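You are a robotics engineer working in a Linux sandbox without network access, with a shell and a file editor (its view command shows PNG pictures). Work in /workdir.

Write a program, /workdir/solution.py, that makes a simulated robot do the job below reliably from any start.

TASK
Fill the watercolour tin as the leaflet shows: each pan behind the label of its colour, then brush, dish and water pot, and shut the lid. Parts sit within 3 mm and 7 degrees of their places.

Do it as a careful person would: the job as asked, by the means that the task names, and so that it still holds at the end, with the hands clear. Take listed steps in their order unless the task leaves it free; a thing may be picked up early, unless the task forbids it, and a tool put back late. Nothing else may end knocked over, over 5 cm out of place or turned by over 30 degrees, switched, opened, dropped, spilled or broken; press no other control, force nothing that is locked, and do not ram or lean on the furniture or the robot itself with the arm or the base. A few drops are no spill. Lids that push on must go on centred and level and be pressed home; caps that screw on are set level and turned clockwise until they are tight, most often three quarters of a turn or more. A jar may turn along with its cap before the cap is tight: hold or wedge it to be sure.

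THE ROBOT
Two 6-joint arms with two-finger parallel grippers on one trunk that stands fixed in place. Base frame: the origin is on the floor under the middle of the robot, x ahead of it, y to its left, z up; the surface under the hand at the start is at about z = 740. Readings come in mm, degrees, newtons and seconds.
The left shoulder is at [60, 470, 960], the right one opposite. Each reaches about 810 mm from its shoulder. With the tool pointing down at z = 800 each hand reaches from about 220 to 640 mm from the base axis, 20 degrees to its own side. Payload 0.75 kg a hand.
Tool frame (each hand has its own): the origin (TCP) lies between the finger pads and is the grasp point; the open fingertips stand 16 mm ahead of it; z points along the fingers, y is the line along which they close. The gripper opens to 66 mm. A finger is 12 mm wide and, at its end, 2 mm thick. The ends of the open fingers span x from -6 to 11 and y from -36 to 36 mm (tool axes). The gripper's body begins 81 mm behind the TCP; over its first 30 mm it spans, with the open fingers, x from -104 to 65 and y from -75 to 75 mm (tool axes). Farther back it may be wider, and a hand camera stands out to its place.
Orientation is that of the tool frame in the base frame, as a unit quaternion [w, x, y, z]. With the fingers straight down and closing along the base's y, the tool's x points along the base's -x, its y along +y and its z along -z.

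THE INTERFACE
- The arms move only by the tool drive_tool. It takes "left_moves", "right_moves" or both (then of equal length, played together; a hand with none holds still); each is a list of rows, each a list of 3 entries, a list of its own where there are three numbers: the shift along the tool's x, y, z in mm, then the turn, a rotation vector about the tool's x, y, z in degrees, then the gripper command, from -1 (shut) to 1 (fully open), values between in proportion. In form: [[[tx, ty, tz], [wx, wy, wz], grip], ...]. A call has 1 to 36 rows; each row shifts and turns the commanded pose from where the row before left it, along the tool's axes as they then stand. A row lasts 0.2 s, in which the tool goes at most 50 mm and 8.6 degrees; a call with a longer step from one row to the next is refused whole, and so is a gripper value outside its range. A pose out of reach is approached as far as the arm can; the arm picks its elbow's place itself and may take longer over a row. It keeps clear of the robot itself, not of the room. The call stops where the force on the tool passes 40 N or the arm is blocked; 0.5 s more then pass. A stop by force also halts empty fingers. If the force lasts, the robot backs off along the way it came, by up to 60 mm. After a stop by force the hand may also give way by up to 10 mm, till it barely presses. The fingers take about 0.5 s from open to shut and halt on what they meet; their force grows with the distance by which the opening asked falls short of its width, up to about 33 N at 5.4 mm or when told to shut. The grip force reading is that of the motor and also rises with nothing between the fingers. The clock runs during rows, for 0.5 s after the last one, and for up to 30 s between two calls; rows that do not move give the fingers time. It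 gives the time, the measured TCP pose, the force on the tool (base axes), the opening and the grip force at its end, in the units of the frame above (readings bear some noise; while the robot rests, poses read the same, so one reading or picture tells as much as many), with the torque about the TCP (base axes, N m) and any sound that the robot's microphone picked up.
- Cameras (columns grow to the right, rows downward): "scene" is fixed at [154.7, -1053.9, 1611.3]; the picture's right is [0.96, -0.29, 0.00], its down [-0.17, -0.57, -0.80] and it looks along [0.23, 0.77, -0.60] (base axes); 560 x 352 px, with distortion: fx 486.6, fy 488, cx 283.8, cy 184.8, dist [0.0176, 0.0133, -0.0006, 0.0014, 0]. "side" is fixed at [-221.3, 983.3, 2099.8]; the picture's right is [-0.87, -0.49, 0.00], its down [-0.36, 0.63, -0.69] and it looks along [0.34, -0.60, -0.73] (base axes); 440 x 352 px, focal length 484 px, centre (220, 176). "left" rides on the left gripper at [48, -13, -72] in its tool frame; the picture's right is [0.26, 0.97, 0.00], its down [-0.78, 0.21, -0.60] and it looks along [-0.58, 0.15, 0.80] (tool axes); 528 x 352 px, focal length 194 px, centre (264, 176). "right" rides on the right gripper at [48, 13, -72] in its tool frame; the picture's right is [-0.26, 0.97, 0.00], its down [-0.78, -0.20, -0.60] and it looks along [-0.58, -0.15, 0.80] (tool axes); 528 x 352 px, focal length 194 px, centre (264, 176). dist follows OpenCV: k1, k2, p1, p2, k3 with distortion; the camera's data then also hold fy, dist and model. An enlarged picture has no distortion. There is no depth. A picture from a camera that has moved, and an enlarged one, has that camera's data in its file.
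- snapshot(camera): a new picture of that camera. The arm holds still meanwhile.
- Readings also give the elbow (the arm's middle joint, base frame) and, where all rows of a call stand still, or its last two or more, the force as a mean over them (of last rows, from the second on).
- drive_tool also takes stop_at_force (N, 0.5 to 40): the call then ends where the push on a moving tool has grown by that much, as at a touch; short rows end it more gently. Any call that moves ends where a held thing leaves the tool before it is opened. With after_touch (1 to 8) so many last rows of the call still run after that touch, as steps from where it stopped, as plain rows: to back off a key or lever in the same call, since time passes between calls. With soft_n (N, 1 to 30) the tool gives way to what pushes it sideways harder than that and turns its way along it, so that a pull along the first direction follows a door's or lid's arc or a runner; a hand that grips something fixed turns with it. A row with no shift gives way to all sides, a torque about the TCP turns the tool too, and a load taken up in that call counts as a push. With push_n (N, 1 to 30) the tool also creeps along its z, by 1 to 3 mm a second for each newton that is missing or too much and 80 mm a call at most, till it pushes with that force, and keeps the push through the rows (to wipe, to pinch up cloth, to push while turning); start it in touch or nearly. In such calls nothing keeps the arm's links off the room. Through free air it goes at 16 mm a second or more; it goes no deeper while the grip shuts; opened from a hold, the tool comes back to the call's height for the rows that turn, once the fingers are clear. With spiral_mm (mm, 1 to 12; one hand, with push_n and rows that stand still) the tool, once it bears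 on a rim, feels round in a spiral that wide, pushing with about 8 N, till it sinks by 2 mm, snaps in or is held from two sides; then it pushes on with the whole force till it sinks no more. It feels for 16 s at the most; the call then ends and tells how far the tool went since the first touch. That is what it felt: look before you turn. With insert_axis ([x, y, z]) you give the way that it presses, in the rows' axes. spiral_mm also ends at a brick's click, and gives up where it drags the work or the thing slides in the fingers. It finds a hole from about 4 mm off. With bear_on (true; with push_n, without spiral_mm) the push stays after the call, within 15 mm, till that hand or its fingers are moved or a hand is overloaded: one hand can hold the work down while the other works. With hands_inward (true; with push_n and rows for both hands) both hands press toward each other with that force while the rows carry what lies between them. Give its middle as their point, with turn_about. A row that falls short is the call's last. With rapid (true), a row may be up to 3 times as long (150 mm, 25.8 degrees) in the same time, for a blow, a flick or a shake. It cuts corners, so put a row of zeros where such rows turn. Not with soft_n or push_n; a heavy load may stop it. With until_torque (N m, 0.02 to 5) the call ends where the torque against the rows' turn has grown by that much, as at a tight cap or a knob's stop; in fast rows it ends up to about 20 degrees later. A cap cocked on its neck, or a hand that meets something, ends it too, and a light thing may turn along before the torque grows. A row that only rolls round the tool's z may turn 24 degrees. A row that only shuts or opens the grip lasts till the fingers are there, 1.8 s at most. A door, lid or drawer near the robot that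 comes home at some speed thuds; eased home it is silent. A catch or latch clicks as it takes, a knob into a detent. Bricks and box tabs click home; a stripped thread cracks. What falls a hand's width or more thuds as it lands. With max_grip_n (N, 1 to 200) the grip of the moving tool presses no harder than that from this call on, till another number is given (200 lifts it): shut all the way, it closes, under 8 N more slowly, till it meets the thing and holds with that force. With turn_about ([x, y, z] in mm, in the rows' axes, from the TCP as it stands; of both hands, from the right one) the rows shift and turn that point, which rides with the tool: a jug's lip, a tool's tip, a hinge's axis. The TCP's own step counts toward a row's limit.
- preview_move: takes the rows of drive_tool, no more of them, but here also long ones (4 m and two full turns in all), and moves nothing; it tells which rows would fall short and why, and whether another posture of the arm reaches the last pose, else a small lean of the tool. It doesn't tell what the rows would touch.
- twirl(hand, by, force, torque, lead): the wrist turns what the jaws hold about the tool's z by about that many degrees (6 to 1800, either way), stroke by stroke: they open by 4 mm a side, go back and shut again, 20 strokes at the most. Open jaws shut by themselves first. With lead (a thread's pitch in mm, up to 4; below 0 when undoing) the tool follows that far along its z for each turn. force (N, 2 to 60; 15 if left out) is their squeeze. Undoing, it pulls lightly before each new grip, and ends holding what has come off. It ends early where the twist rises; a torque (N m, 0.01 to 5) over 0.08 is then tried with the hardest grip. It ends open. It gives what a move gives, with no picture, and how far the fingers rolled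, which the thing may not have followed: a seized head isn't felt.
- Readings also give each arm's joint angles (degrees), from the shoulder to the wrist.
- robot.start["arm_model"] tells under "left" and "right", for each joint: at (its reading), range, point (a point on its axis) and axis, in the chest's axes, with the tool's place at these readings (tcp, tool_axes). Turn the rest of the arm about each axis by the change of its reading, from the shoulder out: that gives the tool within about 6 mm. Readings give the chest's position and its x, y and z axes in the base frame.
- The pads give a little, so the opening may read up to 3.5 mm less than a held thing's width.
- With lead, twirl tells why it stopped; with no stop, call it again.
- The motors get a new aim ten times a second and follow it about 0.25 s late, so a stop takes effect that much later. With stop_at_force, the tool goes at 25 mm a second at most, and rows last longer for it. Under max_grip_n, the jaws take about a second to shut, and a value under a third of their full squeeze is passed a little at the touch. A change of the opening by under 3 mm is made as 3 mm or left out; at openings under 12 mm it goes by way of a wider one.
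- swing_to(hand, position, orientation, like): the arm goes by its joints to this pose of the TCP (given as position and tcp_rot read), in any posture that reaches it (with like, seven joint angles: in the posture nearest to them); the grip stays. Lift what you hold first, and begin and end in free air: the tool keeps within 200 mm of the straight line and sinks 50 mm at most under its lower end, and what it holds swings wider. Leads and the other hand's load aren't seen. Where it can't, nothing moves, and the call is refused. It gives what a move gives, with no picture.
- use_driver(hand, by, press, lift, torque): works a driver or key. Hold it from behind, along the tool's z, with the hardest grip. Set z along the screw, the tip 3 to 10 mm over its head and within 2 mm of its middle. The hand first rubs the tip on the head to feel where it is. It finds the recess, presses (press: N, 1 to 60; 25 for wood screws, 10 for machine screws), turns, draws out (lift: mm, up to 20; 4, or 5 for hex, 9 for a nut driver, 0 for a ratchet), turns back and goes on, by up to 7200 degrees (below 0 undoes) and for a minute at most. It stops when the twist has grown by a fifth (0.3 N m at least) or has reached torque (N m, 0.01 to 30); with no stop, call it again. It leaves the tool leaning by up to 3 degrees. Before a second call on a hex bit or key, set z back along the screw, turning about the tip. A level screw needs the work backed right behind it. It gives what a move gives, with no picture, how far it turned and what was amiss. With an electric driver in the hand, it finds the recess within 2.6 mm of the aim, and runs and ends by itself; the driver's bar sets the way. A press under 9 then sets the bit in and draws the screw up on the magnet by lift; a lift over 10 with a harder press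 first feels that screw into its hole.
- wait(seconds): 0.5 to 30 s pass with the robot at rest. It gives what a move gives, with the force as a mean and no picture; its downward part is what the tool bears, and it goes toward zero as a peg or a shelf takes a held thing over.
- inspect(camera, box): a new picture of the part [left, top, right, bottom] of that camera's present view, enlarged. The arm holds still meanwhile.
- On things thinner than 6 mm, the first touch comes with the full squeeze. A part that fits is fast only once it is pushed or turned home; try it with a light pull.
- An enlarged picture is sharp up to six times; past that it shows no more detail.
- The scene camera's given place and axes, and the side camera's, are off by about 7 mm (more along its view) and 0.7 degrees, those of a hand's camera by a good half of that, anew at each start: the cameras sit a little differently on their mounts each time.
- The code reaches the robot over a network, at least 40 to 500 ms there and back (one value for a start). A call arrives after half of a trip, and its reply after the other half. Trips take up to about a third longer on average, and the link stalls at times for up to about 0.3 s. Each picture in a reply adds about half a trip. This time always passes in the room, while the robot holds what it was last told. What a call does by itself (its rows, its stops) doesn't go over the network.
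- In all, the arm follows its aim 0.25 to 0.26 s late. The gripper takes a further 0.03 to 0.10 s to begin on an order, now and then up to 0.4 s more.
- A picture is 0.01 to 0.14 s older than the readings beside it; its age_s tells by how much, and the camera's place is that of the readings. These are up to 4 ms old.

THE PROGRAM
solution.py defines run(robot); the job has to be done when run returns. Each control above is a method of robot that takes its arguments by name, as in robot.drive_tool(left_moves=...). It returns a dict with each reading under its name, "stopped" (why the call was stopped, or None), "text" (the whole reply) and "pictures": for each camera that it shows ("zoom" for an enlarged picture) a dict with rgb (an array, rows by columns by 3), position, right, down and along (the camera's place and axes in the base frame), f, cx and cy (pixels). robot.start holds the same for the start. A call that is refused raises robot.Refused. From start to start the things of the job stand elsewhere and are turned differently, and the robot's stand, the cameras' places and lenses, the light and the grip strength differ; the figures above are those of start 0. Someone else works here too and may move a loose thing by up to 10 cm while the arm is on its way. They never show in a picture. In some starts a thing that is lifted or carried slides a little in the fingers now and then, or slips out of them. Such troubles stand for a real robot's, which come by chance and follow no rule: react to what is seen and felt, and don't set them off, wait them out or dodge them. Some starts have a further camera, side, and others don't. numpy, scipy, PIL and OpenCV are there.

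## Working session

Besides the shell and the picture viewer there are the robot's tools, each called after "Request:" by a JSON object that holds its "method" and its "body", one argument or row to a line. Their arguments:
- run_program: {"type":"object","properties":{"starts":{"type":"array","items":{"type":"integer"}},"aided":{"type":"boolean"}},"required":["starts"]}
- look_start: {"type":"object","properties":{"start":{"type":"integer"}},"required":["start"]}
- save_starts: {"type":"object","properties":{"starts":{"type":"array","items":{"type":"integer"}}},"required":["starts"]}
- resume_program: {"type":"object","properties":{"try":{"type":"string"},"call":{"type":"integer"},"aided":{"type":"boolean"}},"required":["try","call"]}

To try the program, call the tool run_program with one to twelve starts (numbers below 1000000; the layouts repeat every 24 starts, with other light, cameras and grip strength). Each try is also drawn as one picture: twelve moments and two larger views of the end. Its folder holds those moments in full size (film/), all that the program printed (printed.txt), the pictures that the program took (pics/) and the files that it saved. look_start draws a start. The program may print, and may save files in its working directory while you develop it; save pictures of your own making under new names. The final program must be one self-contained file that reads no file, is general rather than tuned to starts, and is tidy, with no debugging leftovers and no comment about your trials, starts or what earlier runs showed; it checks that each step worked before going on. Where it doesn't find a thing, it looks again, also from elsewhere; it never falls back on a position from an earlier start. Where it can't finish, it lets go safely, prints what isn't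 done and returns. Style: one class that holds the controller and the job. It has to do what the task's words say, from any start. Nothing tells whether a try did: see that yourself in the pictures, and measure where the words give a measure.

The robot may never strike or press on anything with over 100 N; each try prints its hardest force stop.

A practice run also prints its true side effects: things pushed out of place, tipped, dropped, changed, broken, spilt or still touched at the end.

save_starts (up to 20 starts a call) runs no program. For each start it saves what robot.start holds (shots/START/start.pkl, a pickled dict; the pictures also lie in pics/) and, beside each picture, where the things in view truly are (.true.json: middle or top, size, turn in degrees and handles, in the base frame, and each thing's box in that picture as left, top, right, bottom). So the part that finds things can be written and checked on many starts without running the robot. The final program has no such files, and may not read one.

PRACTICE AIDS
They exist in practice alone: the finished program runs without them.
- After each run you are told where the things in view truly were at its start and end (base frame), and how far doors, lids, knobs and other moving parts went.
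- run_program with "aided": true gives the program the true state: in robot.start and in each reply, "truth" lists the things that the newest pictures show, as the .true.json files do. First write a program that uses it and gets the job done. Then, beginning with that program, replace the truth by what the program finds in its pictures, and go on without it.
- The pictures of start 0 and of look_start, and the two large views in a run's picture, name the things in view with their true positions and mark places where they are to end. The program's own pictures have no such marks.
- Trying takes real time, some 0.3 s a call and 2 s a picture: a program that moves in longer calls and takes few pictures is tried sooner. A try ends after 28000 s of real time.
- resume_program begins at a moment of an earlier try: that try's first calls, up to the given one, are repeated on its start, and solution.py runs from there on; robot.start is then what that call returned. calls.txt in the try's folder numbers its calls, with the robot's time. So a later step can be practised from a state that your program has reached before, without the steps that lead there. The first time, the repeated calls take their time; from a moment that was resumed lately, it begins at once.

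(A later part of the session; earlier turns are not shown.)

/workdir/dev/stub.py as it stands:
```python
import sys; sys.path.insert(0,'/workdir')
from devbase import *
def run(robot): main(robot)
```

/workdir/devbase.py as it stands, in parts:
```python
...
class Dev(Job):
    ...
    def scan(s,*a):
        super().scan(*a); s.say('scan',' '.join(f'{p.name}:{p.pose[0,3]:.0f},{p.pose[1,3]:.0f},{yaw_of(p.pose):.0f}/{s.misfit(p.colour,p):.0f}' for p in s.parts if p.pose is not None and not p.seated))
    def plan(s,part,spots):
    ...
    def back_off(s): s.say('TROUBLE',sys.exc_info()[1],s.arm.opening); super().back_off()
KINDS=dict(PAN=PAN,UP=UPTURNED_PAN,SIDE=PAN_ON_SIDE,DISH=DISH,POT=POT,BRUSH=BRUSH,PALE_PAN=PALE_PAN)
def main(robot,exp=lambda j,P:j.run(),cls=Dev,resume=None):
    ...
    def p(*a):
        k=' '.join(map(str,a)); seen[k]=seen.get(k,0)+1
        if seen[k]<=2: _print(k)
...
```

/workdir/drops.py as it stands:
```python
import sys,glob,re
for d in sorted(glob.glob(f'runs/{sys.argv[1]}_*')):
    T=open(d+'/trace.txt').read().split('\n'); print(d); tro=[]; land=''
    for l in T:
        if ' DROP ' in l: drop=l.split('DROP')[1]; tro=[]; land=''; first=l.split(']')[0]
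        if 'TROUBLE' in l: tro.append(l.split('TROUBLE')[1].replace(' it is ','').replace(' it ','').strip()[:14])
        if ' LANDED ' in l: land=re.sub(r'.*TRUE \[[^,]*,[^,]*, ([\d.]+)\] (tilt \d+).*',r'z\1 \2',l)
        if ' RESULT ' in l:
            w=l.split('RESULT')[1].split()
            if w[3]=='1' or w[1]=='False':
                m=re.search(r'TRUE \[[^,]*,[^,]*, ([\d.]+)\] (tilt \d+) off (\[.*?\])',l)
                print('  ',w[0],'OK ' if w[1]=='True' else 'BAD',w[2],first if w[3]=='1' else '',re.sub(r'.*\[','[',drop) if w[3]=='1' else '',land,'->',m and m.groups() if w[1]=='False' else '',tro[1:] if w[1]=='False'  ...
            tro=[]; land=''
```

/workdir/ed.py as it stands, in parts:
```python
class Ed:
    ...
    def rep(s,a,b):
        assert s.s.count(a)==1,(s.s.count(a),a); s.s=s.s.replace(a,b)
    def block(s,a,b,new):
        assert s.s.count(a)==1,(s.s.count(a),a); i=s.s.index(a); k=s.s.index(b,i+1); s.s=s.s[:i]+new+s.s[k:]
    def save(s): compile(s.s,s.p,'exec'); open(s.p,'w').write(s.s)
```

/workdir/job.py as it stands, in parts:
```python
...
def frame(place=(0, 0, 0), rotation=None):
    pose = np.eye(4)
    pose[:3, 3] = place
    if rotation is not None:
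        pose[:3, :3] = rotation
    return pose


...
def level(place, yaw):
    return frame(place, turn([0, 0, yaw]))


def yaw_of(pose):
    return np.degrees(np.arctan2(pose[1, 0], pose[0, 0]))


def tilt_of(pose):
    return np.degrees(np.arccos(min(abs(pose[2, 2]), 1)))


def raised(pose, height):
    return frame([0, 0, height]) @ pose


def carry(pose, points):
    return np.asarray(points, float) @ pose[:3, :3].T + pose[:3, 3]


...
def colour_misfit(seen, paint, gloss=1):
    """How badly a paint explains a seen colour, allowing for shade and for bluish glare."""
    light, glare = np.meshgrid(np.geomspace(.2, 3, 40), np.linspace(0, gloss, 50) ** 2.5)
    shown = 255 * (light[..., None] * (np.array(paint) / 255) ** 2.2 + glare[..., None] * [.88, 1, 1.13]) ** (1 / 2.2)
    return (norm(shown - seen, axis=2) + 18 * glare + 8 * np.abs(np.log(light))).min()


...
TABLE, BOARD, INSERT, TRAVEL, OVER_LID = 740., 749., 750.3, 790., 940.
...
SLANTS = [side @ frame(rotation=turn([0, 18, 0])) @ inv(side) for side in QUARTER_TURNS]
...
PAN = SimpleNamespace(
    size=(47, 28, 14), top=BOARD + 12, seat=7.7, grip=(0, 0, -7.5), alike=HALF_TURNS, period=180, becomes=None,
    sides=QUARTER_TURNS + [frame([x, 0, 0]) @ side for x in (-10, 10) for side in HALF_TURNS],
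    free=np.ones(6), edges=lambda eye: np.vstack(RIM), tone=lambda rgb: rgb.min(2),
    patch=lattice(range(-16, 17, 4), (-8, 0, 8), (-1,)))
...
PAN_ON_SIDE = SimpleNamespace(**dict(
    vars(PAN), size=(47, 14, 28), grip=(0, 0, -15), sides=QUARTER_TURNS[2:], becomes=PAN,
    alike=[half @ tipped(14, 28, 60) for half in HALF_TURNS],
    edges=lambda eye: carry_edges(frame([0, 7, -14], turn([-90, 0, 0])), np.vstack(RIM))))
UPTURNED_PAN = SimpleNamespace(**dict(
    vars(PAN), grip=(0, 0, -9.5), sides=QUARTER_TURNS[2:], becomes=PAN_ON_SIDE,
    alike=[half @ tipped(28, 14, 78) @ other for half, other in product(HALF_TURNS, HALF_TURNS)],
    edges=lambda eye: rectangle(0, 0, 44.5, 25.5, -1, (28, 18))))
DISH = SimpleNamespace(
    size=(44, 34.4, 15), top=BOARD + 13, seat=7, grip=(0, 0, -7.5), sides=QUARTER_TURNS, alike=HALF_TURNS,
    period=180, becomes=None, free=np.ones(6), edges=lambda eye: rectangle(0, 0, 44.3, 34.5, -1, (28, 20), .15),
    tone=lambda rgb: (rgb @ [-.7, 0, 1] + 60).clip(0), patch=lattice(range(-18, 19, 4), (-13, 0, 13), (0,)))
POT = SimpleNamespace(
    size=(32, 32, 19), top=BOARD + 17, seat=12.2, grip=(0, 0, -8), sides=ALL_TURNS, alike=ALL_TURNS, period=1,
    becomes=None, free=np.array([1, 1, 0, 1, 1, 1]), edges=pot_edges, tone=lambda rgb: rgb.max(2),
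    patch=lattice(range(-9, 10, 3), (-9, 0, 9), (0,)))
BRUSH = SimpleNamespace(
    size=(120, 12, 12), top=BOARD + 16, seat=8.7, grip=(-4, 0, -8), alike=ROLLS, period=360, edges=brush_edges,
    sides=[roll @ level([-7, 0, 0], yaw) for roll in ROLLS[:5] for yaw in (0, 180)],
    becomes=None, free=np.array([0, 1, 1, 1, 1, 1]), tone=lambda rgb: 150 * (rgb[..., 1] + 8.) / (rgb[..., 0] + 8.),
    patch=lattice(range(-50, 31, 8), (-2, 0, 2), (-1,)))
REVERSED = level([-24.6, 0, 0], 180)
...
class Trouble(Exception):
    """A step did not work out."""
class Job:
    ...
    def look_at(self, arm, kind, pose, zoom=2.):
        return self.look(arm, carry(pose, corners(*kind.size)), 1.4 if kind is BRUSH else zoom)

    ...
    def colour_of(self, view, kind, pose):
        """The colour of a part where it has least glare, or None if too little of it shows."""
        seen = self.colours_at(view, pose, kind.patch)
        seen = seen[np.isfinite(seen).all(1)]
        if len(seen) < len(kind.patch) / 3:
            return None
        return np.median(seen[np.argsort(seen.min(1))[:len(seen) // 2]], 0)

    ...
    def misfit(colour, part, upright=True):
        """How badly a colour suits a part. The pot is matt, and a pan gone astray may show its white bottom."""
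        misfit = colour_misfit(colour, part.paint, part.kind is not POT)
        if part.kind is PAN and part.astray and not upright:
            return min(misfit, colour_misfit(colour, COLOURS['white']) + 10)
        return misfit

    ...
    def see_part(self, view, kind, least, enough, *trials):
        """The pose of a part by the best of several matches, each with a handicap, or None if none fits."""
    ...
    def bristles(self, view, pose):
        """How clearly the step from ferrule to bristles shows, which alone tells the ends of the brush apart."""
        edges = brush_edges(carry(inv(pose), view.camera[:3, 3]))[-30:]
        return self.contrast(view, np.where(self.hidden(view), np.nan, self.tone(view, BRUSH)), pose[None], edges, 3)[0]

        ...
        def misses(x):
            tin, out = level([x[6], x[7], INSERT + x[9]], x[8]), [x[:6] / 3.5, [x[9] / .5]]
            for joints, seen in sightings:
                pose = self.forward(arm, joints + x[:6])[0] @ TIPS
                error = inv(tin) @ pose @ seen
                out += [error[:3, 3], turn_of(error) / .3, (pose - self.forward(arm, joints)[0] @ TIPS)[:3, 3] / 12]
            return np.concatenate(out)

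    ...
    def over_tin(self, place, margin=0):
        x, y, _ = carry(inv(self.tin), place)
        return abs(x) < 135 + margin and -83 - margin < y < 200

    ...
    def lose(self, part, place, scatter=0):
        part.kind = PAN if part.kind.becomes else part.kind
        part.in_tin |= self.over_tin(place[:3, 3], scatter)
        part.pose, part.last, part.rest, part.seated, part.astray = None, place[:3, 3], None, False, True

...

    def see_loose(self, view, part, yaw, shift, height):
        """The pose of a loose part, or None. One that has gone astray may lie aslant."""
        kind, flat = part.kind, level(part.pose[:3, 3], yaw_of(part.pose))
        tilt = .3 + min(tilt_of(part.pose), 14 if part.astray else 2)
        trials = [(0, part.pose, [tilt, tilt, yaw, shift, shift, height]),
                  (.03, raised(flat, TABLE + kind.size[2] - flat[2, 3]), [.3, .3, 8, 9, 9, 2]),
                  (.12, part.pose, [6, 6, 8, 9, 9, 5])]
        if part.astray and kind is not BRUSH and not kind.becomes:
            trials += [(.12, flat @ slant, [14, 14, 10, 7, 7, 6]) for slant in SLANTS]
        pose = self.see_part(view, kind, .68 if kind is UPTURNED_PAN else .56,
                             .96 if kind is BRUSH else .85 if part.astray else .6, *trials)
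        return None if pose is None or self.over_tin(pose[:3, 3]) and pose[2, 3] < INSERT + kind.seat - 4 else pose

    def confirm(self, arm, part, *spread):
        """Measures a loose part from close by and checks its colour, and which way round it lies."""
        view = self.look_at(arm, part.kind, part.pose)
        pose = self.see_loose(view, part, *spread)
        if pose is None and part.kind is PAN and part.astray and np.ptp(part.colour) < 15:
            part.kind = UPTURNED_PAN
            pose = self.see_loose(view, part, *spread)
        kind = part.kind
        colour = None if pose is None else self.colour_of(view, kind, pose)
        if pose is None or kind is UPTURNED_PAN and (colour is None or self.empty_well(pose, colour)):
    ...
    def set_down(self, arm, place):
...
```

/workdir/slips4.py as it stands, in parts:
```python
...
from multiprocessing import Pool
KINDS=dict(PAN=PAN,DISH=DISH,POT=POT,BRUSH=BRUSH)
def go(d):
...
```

```bash
cd /workdir; for r in 049 050 051 052 053; do python drops.py $r; done 2>/dev/null | cut -c1-200 | head -220
```

```text
runs/049_start133
runs/049_start148
runs/049_start152
runs/051_start168
runs/051_start169
runs/051_start170
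runs/051_start171
runs/051_start173
runs/051_start174
runs/051_start175
runs/051_start177
runs/051_start178
runs/051_start179
runs/052_start180
   blue OK  2 [52 v22 129s [-104.    4.   52.] z757.0 tilt 0 ->  
   teal OK  2 [109 v37 240s [-202. -139.   58.] z756.0 tilt 0 ->  
   green OK  2 [154 v49 330s [179.  68.  75.] z756.0 tilt 0 ->  
   brown BAD 6 [203 v61 430s [-126.  -48.   62.] z754.0 tilt 17 -> ('754.0', 'tilt 17', '[-209.3  -55.6]') ['the fingers di', 'not wherewas 3', 'not wherewas 3', 'not wherewas 3', 'not wherewas 3']
   white BAD 6 [303 v94 710s [ -1. -76.  61.] z747.0 tilt 180 -> ('747.0', 'tilt 180', '[-145.9 -142.6]') ['not wherewas 3', 'not wherewas 3', 'not wherewas 3', 'not wherewas 3', 'not wherewas 5']
   yellow OK  3 [393 v126 950s [-103.  -38.   66.] z757.0 tilt 0 ->  
   red BAD 6 [494 v156 1138s [ 15. -40.  71.] z754.0 tilt 14 -> ('758.0', 'tilt 90', '[-0.9  7. ]') ['not properly i', 'not wherewas 3', 'not wherewas 3', 'not wherewas 3', 'not wherewas 3']
   pink BAD 6 [575 v184 1327s [-79. -33.  60.] z765.0 tilt 0 -> ('790.0', 'tilt 1', '[-3.9 -1.9]') ['not wherewas 3', 'not wherewas 3', 'does not go in', 'does not go in']
   purple OK  2 [813 v248 1769s [ 98. -42.  49.] z754.0 tilt 18 ->  
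   dish OK  3 [908 v275 1954s [ 78. -36. 170.] z755.0 tilt 19 ->  
   pot OK  2 [1001 v304 2170s [103.  60.  52.] z759.0 tilt 0 ->  
runs/052_start181
   blue OK  3 [66 v25 144s [ -66. -120.   72.]  ->  
   teal OK  3 [113 v37 228s [-164. -176.   62.] z763.0 tilt 19 ->  
   green OK  3 [181 v55 344s [240. -30.  55.] z756.0 tilt 0 ->  
   brown OK  3 [258 v76 472s [ -39. -100.   81.]  ->  
   white OK  2 [315 v93 563s [ -55. -120.   30.] z747.0 tilt 0 ->  
   yellow OK  3 [365 v106 646s [-115. -119.   63.] z756.0 tilt 0 ->  
   orange BAD 6 [431 v124 756s [-10. -91.  66.] z747.0 tilt 180 -> ('747.0', 'tilt 180', '[ 19.5 -83.9]') ['not to be seen', 'not to be seen', 'not to be seen', 'not to be seen', 'not to be seen']
   red BAD 6    -> ('753.0', 'tilt 39', '[-53.7 -59.6]') ['not wherewas 3', 'not to be seen', 'not to be seen', 'not wherewas 3', 'not to be seen']
   pink OK  3 [1032 v344 3003s [-186.  -83.   71.] z756.0 tilt 0 ->  
   purple OK  2 [1096 v362 3107s [282. -23.  56.] z756.0 tilt 0 ->  
   brush OK  3 [1145 v376 3192s [ 79.  55. 110.] z746.0 tilt 90 ->  
   dish BAD 6 [1247 v413 3482s [ 63. -24.  60.] z765.0 tilt 0 -> ('765.0', 'tilt 0', '[ 66.3 -66.6]') ['not to be seen', 'not to be seen', 'not to be seen', 'not to be seen', 'not to be seen']
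   pot OK  2 [1563 v538 4449s [96. 29. 58.] z779.0 tilt 34 ->  
runs/052_start182
   teal OK  2 [79 v28 138s [-147.  -41.   61.] z756.0 tilt 0 ->  
   green BAD 6 [142 v47 261s [-33. -68.  71.] z757.0 tilt 180 -> ('757.0', 'tilt 180', '[-28.5 -29.3]') ['not to be seen', 'not to be seen', 'not to be seen', 'not to be seen', 'not to be seen']
   brown OK  5 [506 v170 1572s [-77. -42.  61.] z747.0 tilt 180 ->  
   white BAD 6    -> ('751.0', 'tilt 0', '[-52.2   0.3]') ['not wherewas 3', 'not wherewas 5', 'not wherewas 3', 'not wherewas 3', 'not wherewas 3']
   yellow OK  3 [729 v253 2100s [-221.   -3.   72.] z756.0 tilt 0 ->  
   orange BAD 6 [859 v291 2272s [-58. -38.  64.]  -> ('799.0', 'tilt 32', '[-2.4 -1.9]') ['the fingers di', 'the pan that w', 'the fingers di', 'does not go in']
   red BAD 6 [1017 v338 2531s [-50. -69.  61.] z747.0 tilt 0 -> ('763.0', 'tilt 90', '[-40.7 -73.6]') ['does not go in', 'does not go in', 'not wherewas 5']
   pink OK  3 [1219 v398 2817s [-216.   58.   67.] z756.0 tilt 0 ->  
   purple BAD 6 [1281 v416 2916s [ 200. -128.   48.] z756.0 tilt 0 -> ('756.0', 'tilt 0', '[ 128.9 -108.1]') ['not wherewas 3', 'the pan that w', 'not wherewas 3', 'not wherewas 3', 'not wherewas 3']
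   brush OK  3 [1332 v432 3031s [ -64. -118.   16.] z795.0 tilt 90 ->  
   dish OK  3 [1396 v450 3137s [-31. -73.  53.] z761.0 tilt 0 ->  
   pot OK  2 [1477 v473 3274s [249. -86.  59.] z758.0 tilt 0 ->  
runs/052_start183
   blue OK  2 [50 v20 113s [-224.    2.   75.] z770.0 tilt 0 ->  
   teal OK  3 [104 v36 215s [-78. -54.  60.] z757.0 tilt 19 ->  
   green OK  2 [200 v65 373s [ 60. -22.  61.] z757.0 tilt 0 ->  
   brown BAD 6 [253 v81 463s [-178.  -41.   62.] z756.0 tilt 180 -> ('756.0', 'tilt 180', '[-273.6  -67.6]') ['not wherewas 3', 'not wherewas 3', 'not properly i', 'not wherewas 3', 'not wherewas 3']
   white BAD 6 [338 v110 651s [-26. -54.  63.] z757.0 tilt 180 -> ('757.0', 'tilt 180', '[-175.2  -33.4]') ['not wherewas 5', 'not wherewas 3', 'not wherewas 3', 'not wherewas 3', 'not wherewas 3']
   yellow BAD 6 [438 v144 885s [-101.  -39.   48.]  -> ('755.0', 'tilt 162', '[ -0.9 -51.2]') ['not wherewas 5', 'not wherewas 3', 'not wherewas 5', 'not wherewas 3']
   orange BAD 6 [499 v167 1010s [-170.   16.   78.] z756.0 tilt 0 -> ('756.0', 'tilt 0', '[-164.1   64.3]') ['not wherewas 3', 'not wherewas 3', 'not wherewas 3', 'not wherewas 3', 'not wherewas 3']
   red BAD 6 [574 v196 1158s [-132. -114.   59.] z756.0 tilt 0 -> ('756.0', 'tilt 0', '[-169.3  -90.4]') ['the pan that w', 'not wherewas 3', 'not wherewas 5', 'not wherewas 5', 'not wherewas 3']
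   purple BAD 6 [692 v237 1378s [ 53. -66.  59.] z747.0 tilt 180 -> ('747.0', 'tilt 180', '[-23.8 -65.3]') ['not wherewas 3', 'not wherewas 3', 'not wherewas 3', 'not wherewas 3', 'not wherewas 3']
   brush BAD 6 [778 v266 1588s [136. 105. 171.] z746.0 tilt 90 -> ('746.0', 'tilt 90', '[210.9 -12.9]') ['the fingers di', 'the fingers di', 'the fingers di', 'the fingers di', 'not wherewas 1']
   dish BAD 6    -> ('747.0', 'tilt 0', '[ 105.7 -171.5]') ['the left arm d', 'the fingers di', 'the fingers di', 'not wherewas 5']
   pot OK  2 [1025 v347 2240s [147.  15.  62.] z754.0 tilt 24 ->  
runs/052_start184
   blue OK  2 [48 v19 112s [-327.  127.   62.] z756.0 tilt 0 ->  
   teal OK  2 [91 v31 182s [-253.  -70.   56.] z794.0 tilt 1 ->  
   green OK  3 [142 v45 262s [ -8. -93.  62.] z747.0 tilt 0 ->  
   brown OK  3 [208 v67 392s [-295.   30.   57.] z756.0 tilt 0 ->  
   white BAD 6 [275 v86 511s [-27. -71.  61.] z757.0 tilt 0 -> ('757.0', 'tilt 0', '[-174.5  -59.5]') ['not wherewas 3', 'not wherewas 3', 'not wherewas 3', 'not wherewas 3', 'not wherewas 3']
   yellow OK  4 [355 v117 686s [-102.  -48.   47.] z757.0 tilt 0 ->  
   orange BAD 6 [567 v173 981s [-41. -39.  58.] z765.0 tilt 0 -> ('765.0', 'tilt 0', '[-42.3  38.6]') ['the pan that w', 'not wherewas 3', 'not wherewas 3', 'the pan that w', 'not wherewas 3']
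   red OK  2 [684 v216 1316s [-254. -127.   54.] z756.0 tilt 0 ->  
   pink BAD 6 [728 v229 1389s [-55. -61.  60.] z766.0 tilt 10 -> ('768.0', 'tilt 15', '[-134.6   -0.8]') ['not wherewas 3', 'not wherewas 3', 'not wherewas 3', 'the fingers di', 'the fingers di']
   purple OK  2 [859 v274 1762s [ 94. -39.  55.] z754.0 tilt 17 ->  
   brush BAD 6 [904 v287 1831s [-23. -97.  62.] z746.0 tilt 90 -> ('753.0', 'tilt 83', '[  50.6 -173.5]') ['could not be b', 'could not be b', 'could not be b', 'the left arm w', 'not properly i']
   dish BAD 6 [1107 v378 2283s [ 79. -79.  63.] z756.0 tilt 26 -> ('747.0', 'tilt 0', '[ -11.3 -166.7]') []
   pot BAD 6 [1260 v428 2585s [ 92. -38.  75.]  -> ('767.0', 'tilt 0', '[  3.1 -95. ]') ['not wherewas 3', 'not wherewas 3', 'not wherewas 3', 'not wherewas 3']
runs/052_start185
   blue BAD 6 [52 v20 119s [-88. -32.  68.] z747.0 tilt 180 -> ('747.0', 'tilt 180', '[-88.1 -10.1]') ['not to be seen', 'not to be seen', 'not to be seen', 'not wherewas 3', 'not to be seen']
   teal OK  2 [357 v140 1226s [-300.  -29.   65.] z756.0 tilt 0 ->  
   green OK  2 [408 v155 1315s [-4. 10. 49.] z757.0 tilt 0 ->  
   brown OK  4 [484 v176 1457s [ 47. -26.  54.]  ->  
   white BAD 6    -> ('756.0', 'tilt 0', '[-447.1   31.1]') ['not wherewas 3', 'not properly i', 'not wherewas 3', 'not wherewas 3', 'not wherewas 3']
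   orange OK  2 [650 v231 1836s [-240.  156.   85.] z756.0 tilt 0 ->  
   red BAD 6 [695 v243 1906s [  5. -27.  85.] z755.0 tilt 160 -> ('751.0', 'tilt 180', '[ 0.7 -0.4]') ['not wherewas 3', 'not wherewas 3', 'not wherewas 3', 'not properly i', 'not properly i']
   pink OK  3 [820 v287 2231s [-252.   82.   80.] z756.0 tilt 0 ->  
   purple OK  2 [887 v307 2342s [ 97. -39.  44.] z754.0 tilt 15 ->  
   brush OK  2 [935 v320 2412s [27.  4. 56.] z756.0 tilt 89 ->  
   dish OK  2 [984 v335 2510s [182.  -9.  58.] z756.0 tilt 0 ->  
   pot OK  2 [1059 v359 2672s [293.  -8.  72.] z758.0 tilt 0 ->  
runs/053_start192
runs/053_start193
runs/053_start194
runs/053_start195
runs/053_start196
runs/053_start197
runs/053_start198
runs/053_start199
runs/053_start200
runs/053_start201
runs/053_start202
runs/053_start203
```

```bash
cd /workdir; cp dev/job_v14.py job.py; cat > /tmp/e1.py <<'EOF'
from ed import Ed
e=Ed()
e.rep("""        there = hits >= 40 and share > least and colour is not None and colour_misfit(colour, part) < 30
""","""        there = (hits >= 40 and share > least and colour is not None and colour_misfit(colour, part) < 30
                 and np.ptp(colour) > min(np.ptp(part.paint) - 9, 7))
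""")
e.rep("""        return float(np.abs(hold[1, :2]) @ kind.size[:2]) if kind in (PAN, DISH) else kind.size[1]
""","""        return kind.size[1] if kind is POT or kind is BRUSH else float(np.abs(hold[1, :2]) @ kind.size[:2])
""")
e.rep("""                return self.set_down(arm, level([*carry(self.tin, (inv(self.tin) @ place)[:3, 3])[:2], place[2, 3]], 0)
                                     @ frame(rotation=place[:3, :3]))
""","""                return self.set_down(arm, place)
""")
e.save()
EOF
cp /tmp/e1.py ./e1.py; python e1.py; rm e1.py; grep -n "def confirm" -A32 job.py; cat ed.py
```

```text
1068:    def confirm(self, arm, part, yaw, shift, height):
1069-        """Measures a loose part from close by, also as lying aslant if it has gone astray, and checks its colour."""
1070-        kind, view = part.kind, self.look_at(arm, part.kind, part.pose)
1071-        tilt = .3 + min(tilt_of(part.pose), 14 if part.astray else 2)
1072-        on_mat = level([*part.pose[:2, 3], TABLE + kind.size[2]], yaw_of(part.pose))
1073-        aslant = [(.12, level(part.pose[:3, 3], yaw_of(part.pose)) @ slant, [14, 14, 10, 7, 7, 6]) for slant in SLANTS]
1074-        pose = self.see_part(view, kind, .56, .96 if kind is BRUSH else .85 if part.astray else .6,
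1075-                             (0, part.pose, [tilt, tilt, yaw, shift, shift, height]),
1076-                             (.03, on_mat, [.3, .3, 8, 9, 9, 2]), (.12, part.pose, [6, 6, 8, 9, 9, 5]),
1077-                             *aslant * (part.astray and kind is not BRUSH))
1078-        if pose is None or self.over_tin(pose[:3, 3]) and pose[2, 3] < INSERT + kind.seat - 4:
1079-            part.misses.append(part.pose)
1080-            self.lose(part, part.pose if part.last is None else frame(part.last))
1081-            raise Trouble('it is not where it was')
1082-        part.pose, colour = pose, self.colour_of(view, kind, pose)
1083-        if kind is BRUSH and self.bristles(view, pose @ REVERSED) > max(self.bristles(view, pose), 0) + .12:
1084-            part.pose = pose @ REVERSED
1085-            raise Trouble('it lies the other way round')
1086-        if colour is not None and kind is PAN:
1087-            self.name_things([SimpleNamespace(kind=PAN, pose=pose, colour=colour, trust=1.6, doubt=0)])
1088-            if part.pose is not pose:
1089-                raise Trouble('the pan that was taken for it has another colour')
1090-
1091-    def check_grip(self, arm):
1092-        if abs(arm.opening + 1 - self.width(arm.part.kind, arm.hold)) > 4:
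1093-            raise Trouble('it is not properly in the fingers')
1094-
1095-    def see_hold(self, arm):
1096-        """Follows the held part if it has clearly slid or turned between the fingers."""
1097-        self.check_grip(arm)
1098-        kind, hand = arm.part.kind, self.hand(arm)
1099-        guess, loose = hand @ arm.hold, [.5, 8, .5, 4, .3, 4]
1100-        pose = self.see_part(self.look_at(arm, kind, guess), kind, .5, .8, (0, guess, [.1, .3, .1, .2, .1, .2], hand),
class Ed:
    def __init__(s,p='/workdir/job.py'): s.p=p; s.s=open(p).read()
    def rep(s,a,b):
        assert s.s.count(a)==1,(s.s.count(a),a); s.s=s.s.replace(a,b)
    def block(s,a,b,new):
        assert s.s.count(a)==1,(s.s.count(a),a); i=s.s.index(a); k=s.s.index(b,i+1); s.s=s.s[:i]+new+s.s[k:]
    def save(s): compile(s.s,s.p,'exec'); open(s.p,'w').write(s.s)
```

```bash
cd /workdir; cat > e1.py <<'EOF'
from ed import Ed
e=Ed()
e.block("    def confirm(self, arm, part, yaw, shift, height):","        if kind is BRUSH and self.bristles(view, pose @ REVERSED)",'''    def see_loose(self, view, part, yaw, shift, height):
        """The pose of a loose part, or None. One that has gone astray may lie aslant."""
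        kind, flat = part.kind, level(part.pose[:3, 3], yaw_of(part.pose))
        tilt = .3 + min(tilt_of(part.pose), 14 if part.astray else 2)
        trials = [(0, part.pose, [tilt, tilt, yaw, shift, shift, height]),
                  (.03, raised(flat, TABLE + kind.size[2] - flat[2, 3]), [.3, .3, 8, 9, 9, 2]),
                  (.12, part.pose, [6, 6, 8, 9, 9, 5])]
        if part.astray and kind is not BRUSH:
            trials += [(.12, flat @ slant, [14, 14, 10, 7, 7, 6]) for slant in SLANTS]
        pose = self.see_part(view, kind, .56, .96 if kind is BRUSH else .85 if part.astray else .6, *trials)
        return None if pose is None or self.over_tin(pose[:3, 3]) and pose[2, 3] < INSERT + kind.seat - 4 else pose

    def confirm(self, arm, part, *spread):
        """Measures a loose part from close by and checks its colour, and which way round it lies."""
        kind, view = part.kind, self.look_at(arm, part.kind, part.pose)
        pose = self.see_loose(view, part, *spread)
        if pose is None:
            part.misses.append(part.pose)
            self.lose(part, part.pose if part.last is None else frame(part.last))
            raise Trouble('it is not where it was')
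        part.pose, colour = pose, self.colour_of(view, kind, pose)
''')
e.save()
d=Ed('/workdir/devbase.py')
d.rep("KINDS=dict(PAN=PAN,UP=UPTURNED_PAN,SIDE=PAN_ON_SIDE,DISH=DISH","KINDS=dict(PAN=PAN,DISH=DISH")
d.rep("{s.misfit(p.colour,p):.0f}","{colour_misfit(p.colour,p):.0f}")
d.save()
EOF
python e1.py; rm e1.py; awk 'length>120' job.py; cp job.py dev/job_v16.py; cp dev/stub.py solution.py; python -c "
import devbase" ; cat summ.py; wc -l job.py
```

```text
import sys,glob,re,numpy as np
for d in sorted(glob.glob(f'runs/{sys.argv[1]}_start*'),key=lambda s:int(s.split('start')[1])):
    T=open(d+'/trace.txt').read().split('\n')
    rv=[i for i,l in enumerate(T) if 'REVIEW' in l]
    offs={}
    for l in T[rv[-1] if rv else 0:]:
        m=re.search(r'HOME (\w+) .*off \[(.*?)\] dyaw (\S+)',l)
        if m: offs[m[1]]=(np.hypot(*map(float,m[2].split())),float(m[3]))
    print(d,'max off',max(((round(v[0],1),k) for k,v in offs.items()),default=None),'brush',offs.get('brush'),'installs',sum('INSTALL' in l for l in T),'lowers',sum(' lower ' in l and 'last' in l for l in T),'tinfail',sum('FAIL' in l for l in T))
    for l in T:
        if re.search('TROUBLE|NOT HOME',l): print('   ',l[:200])
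1369 job.py
```

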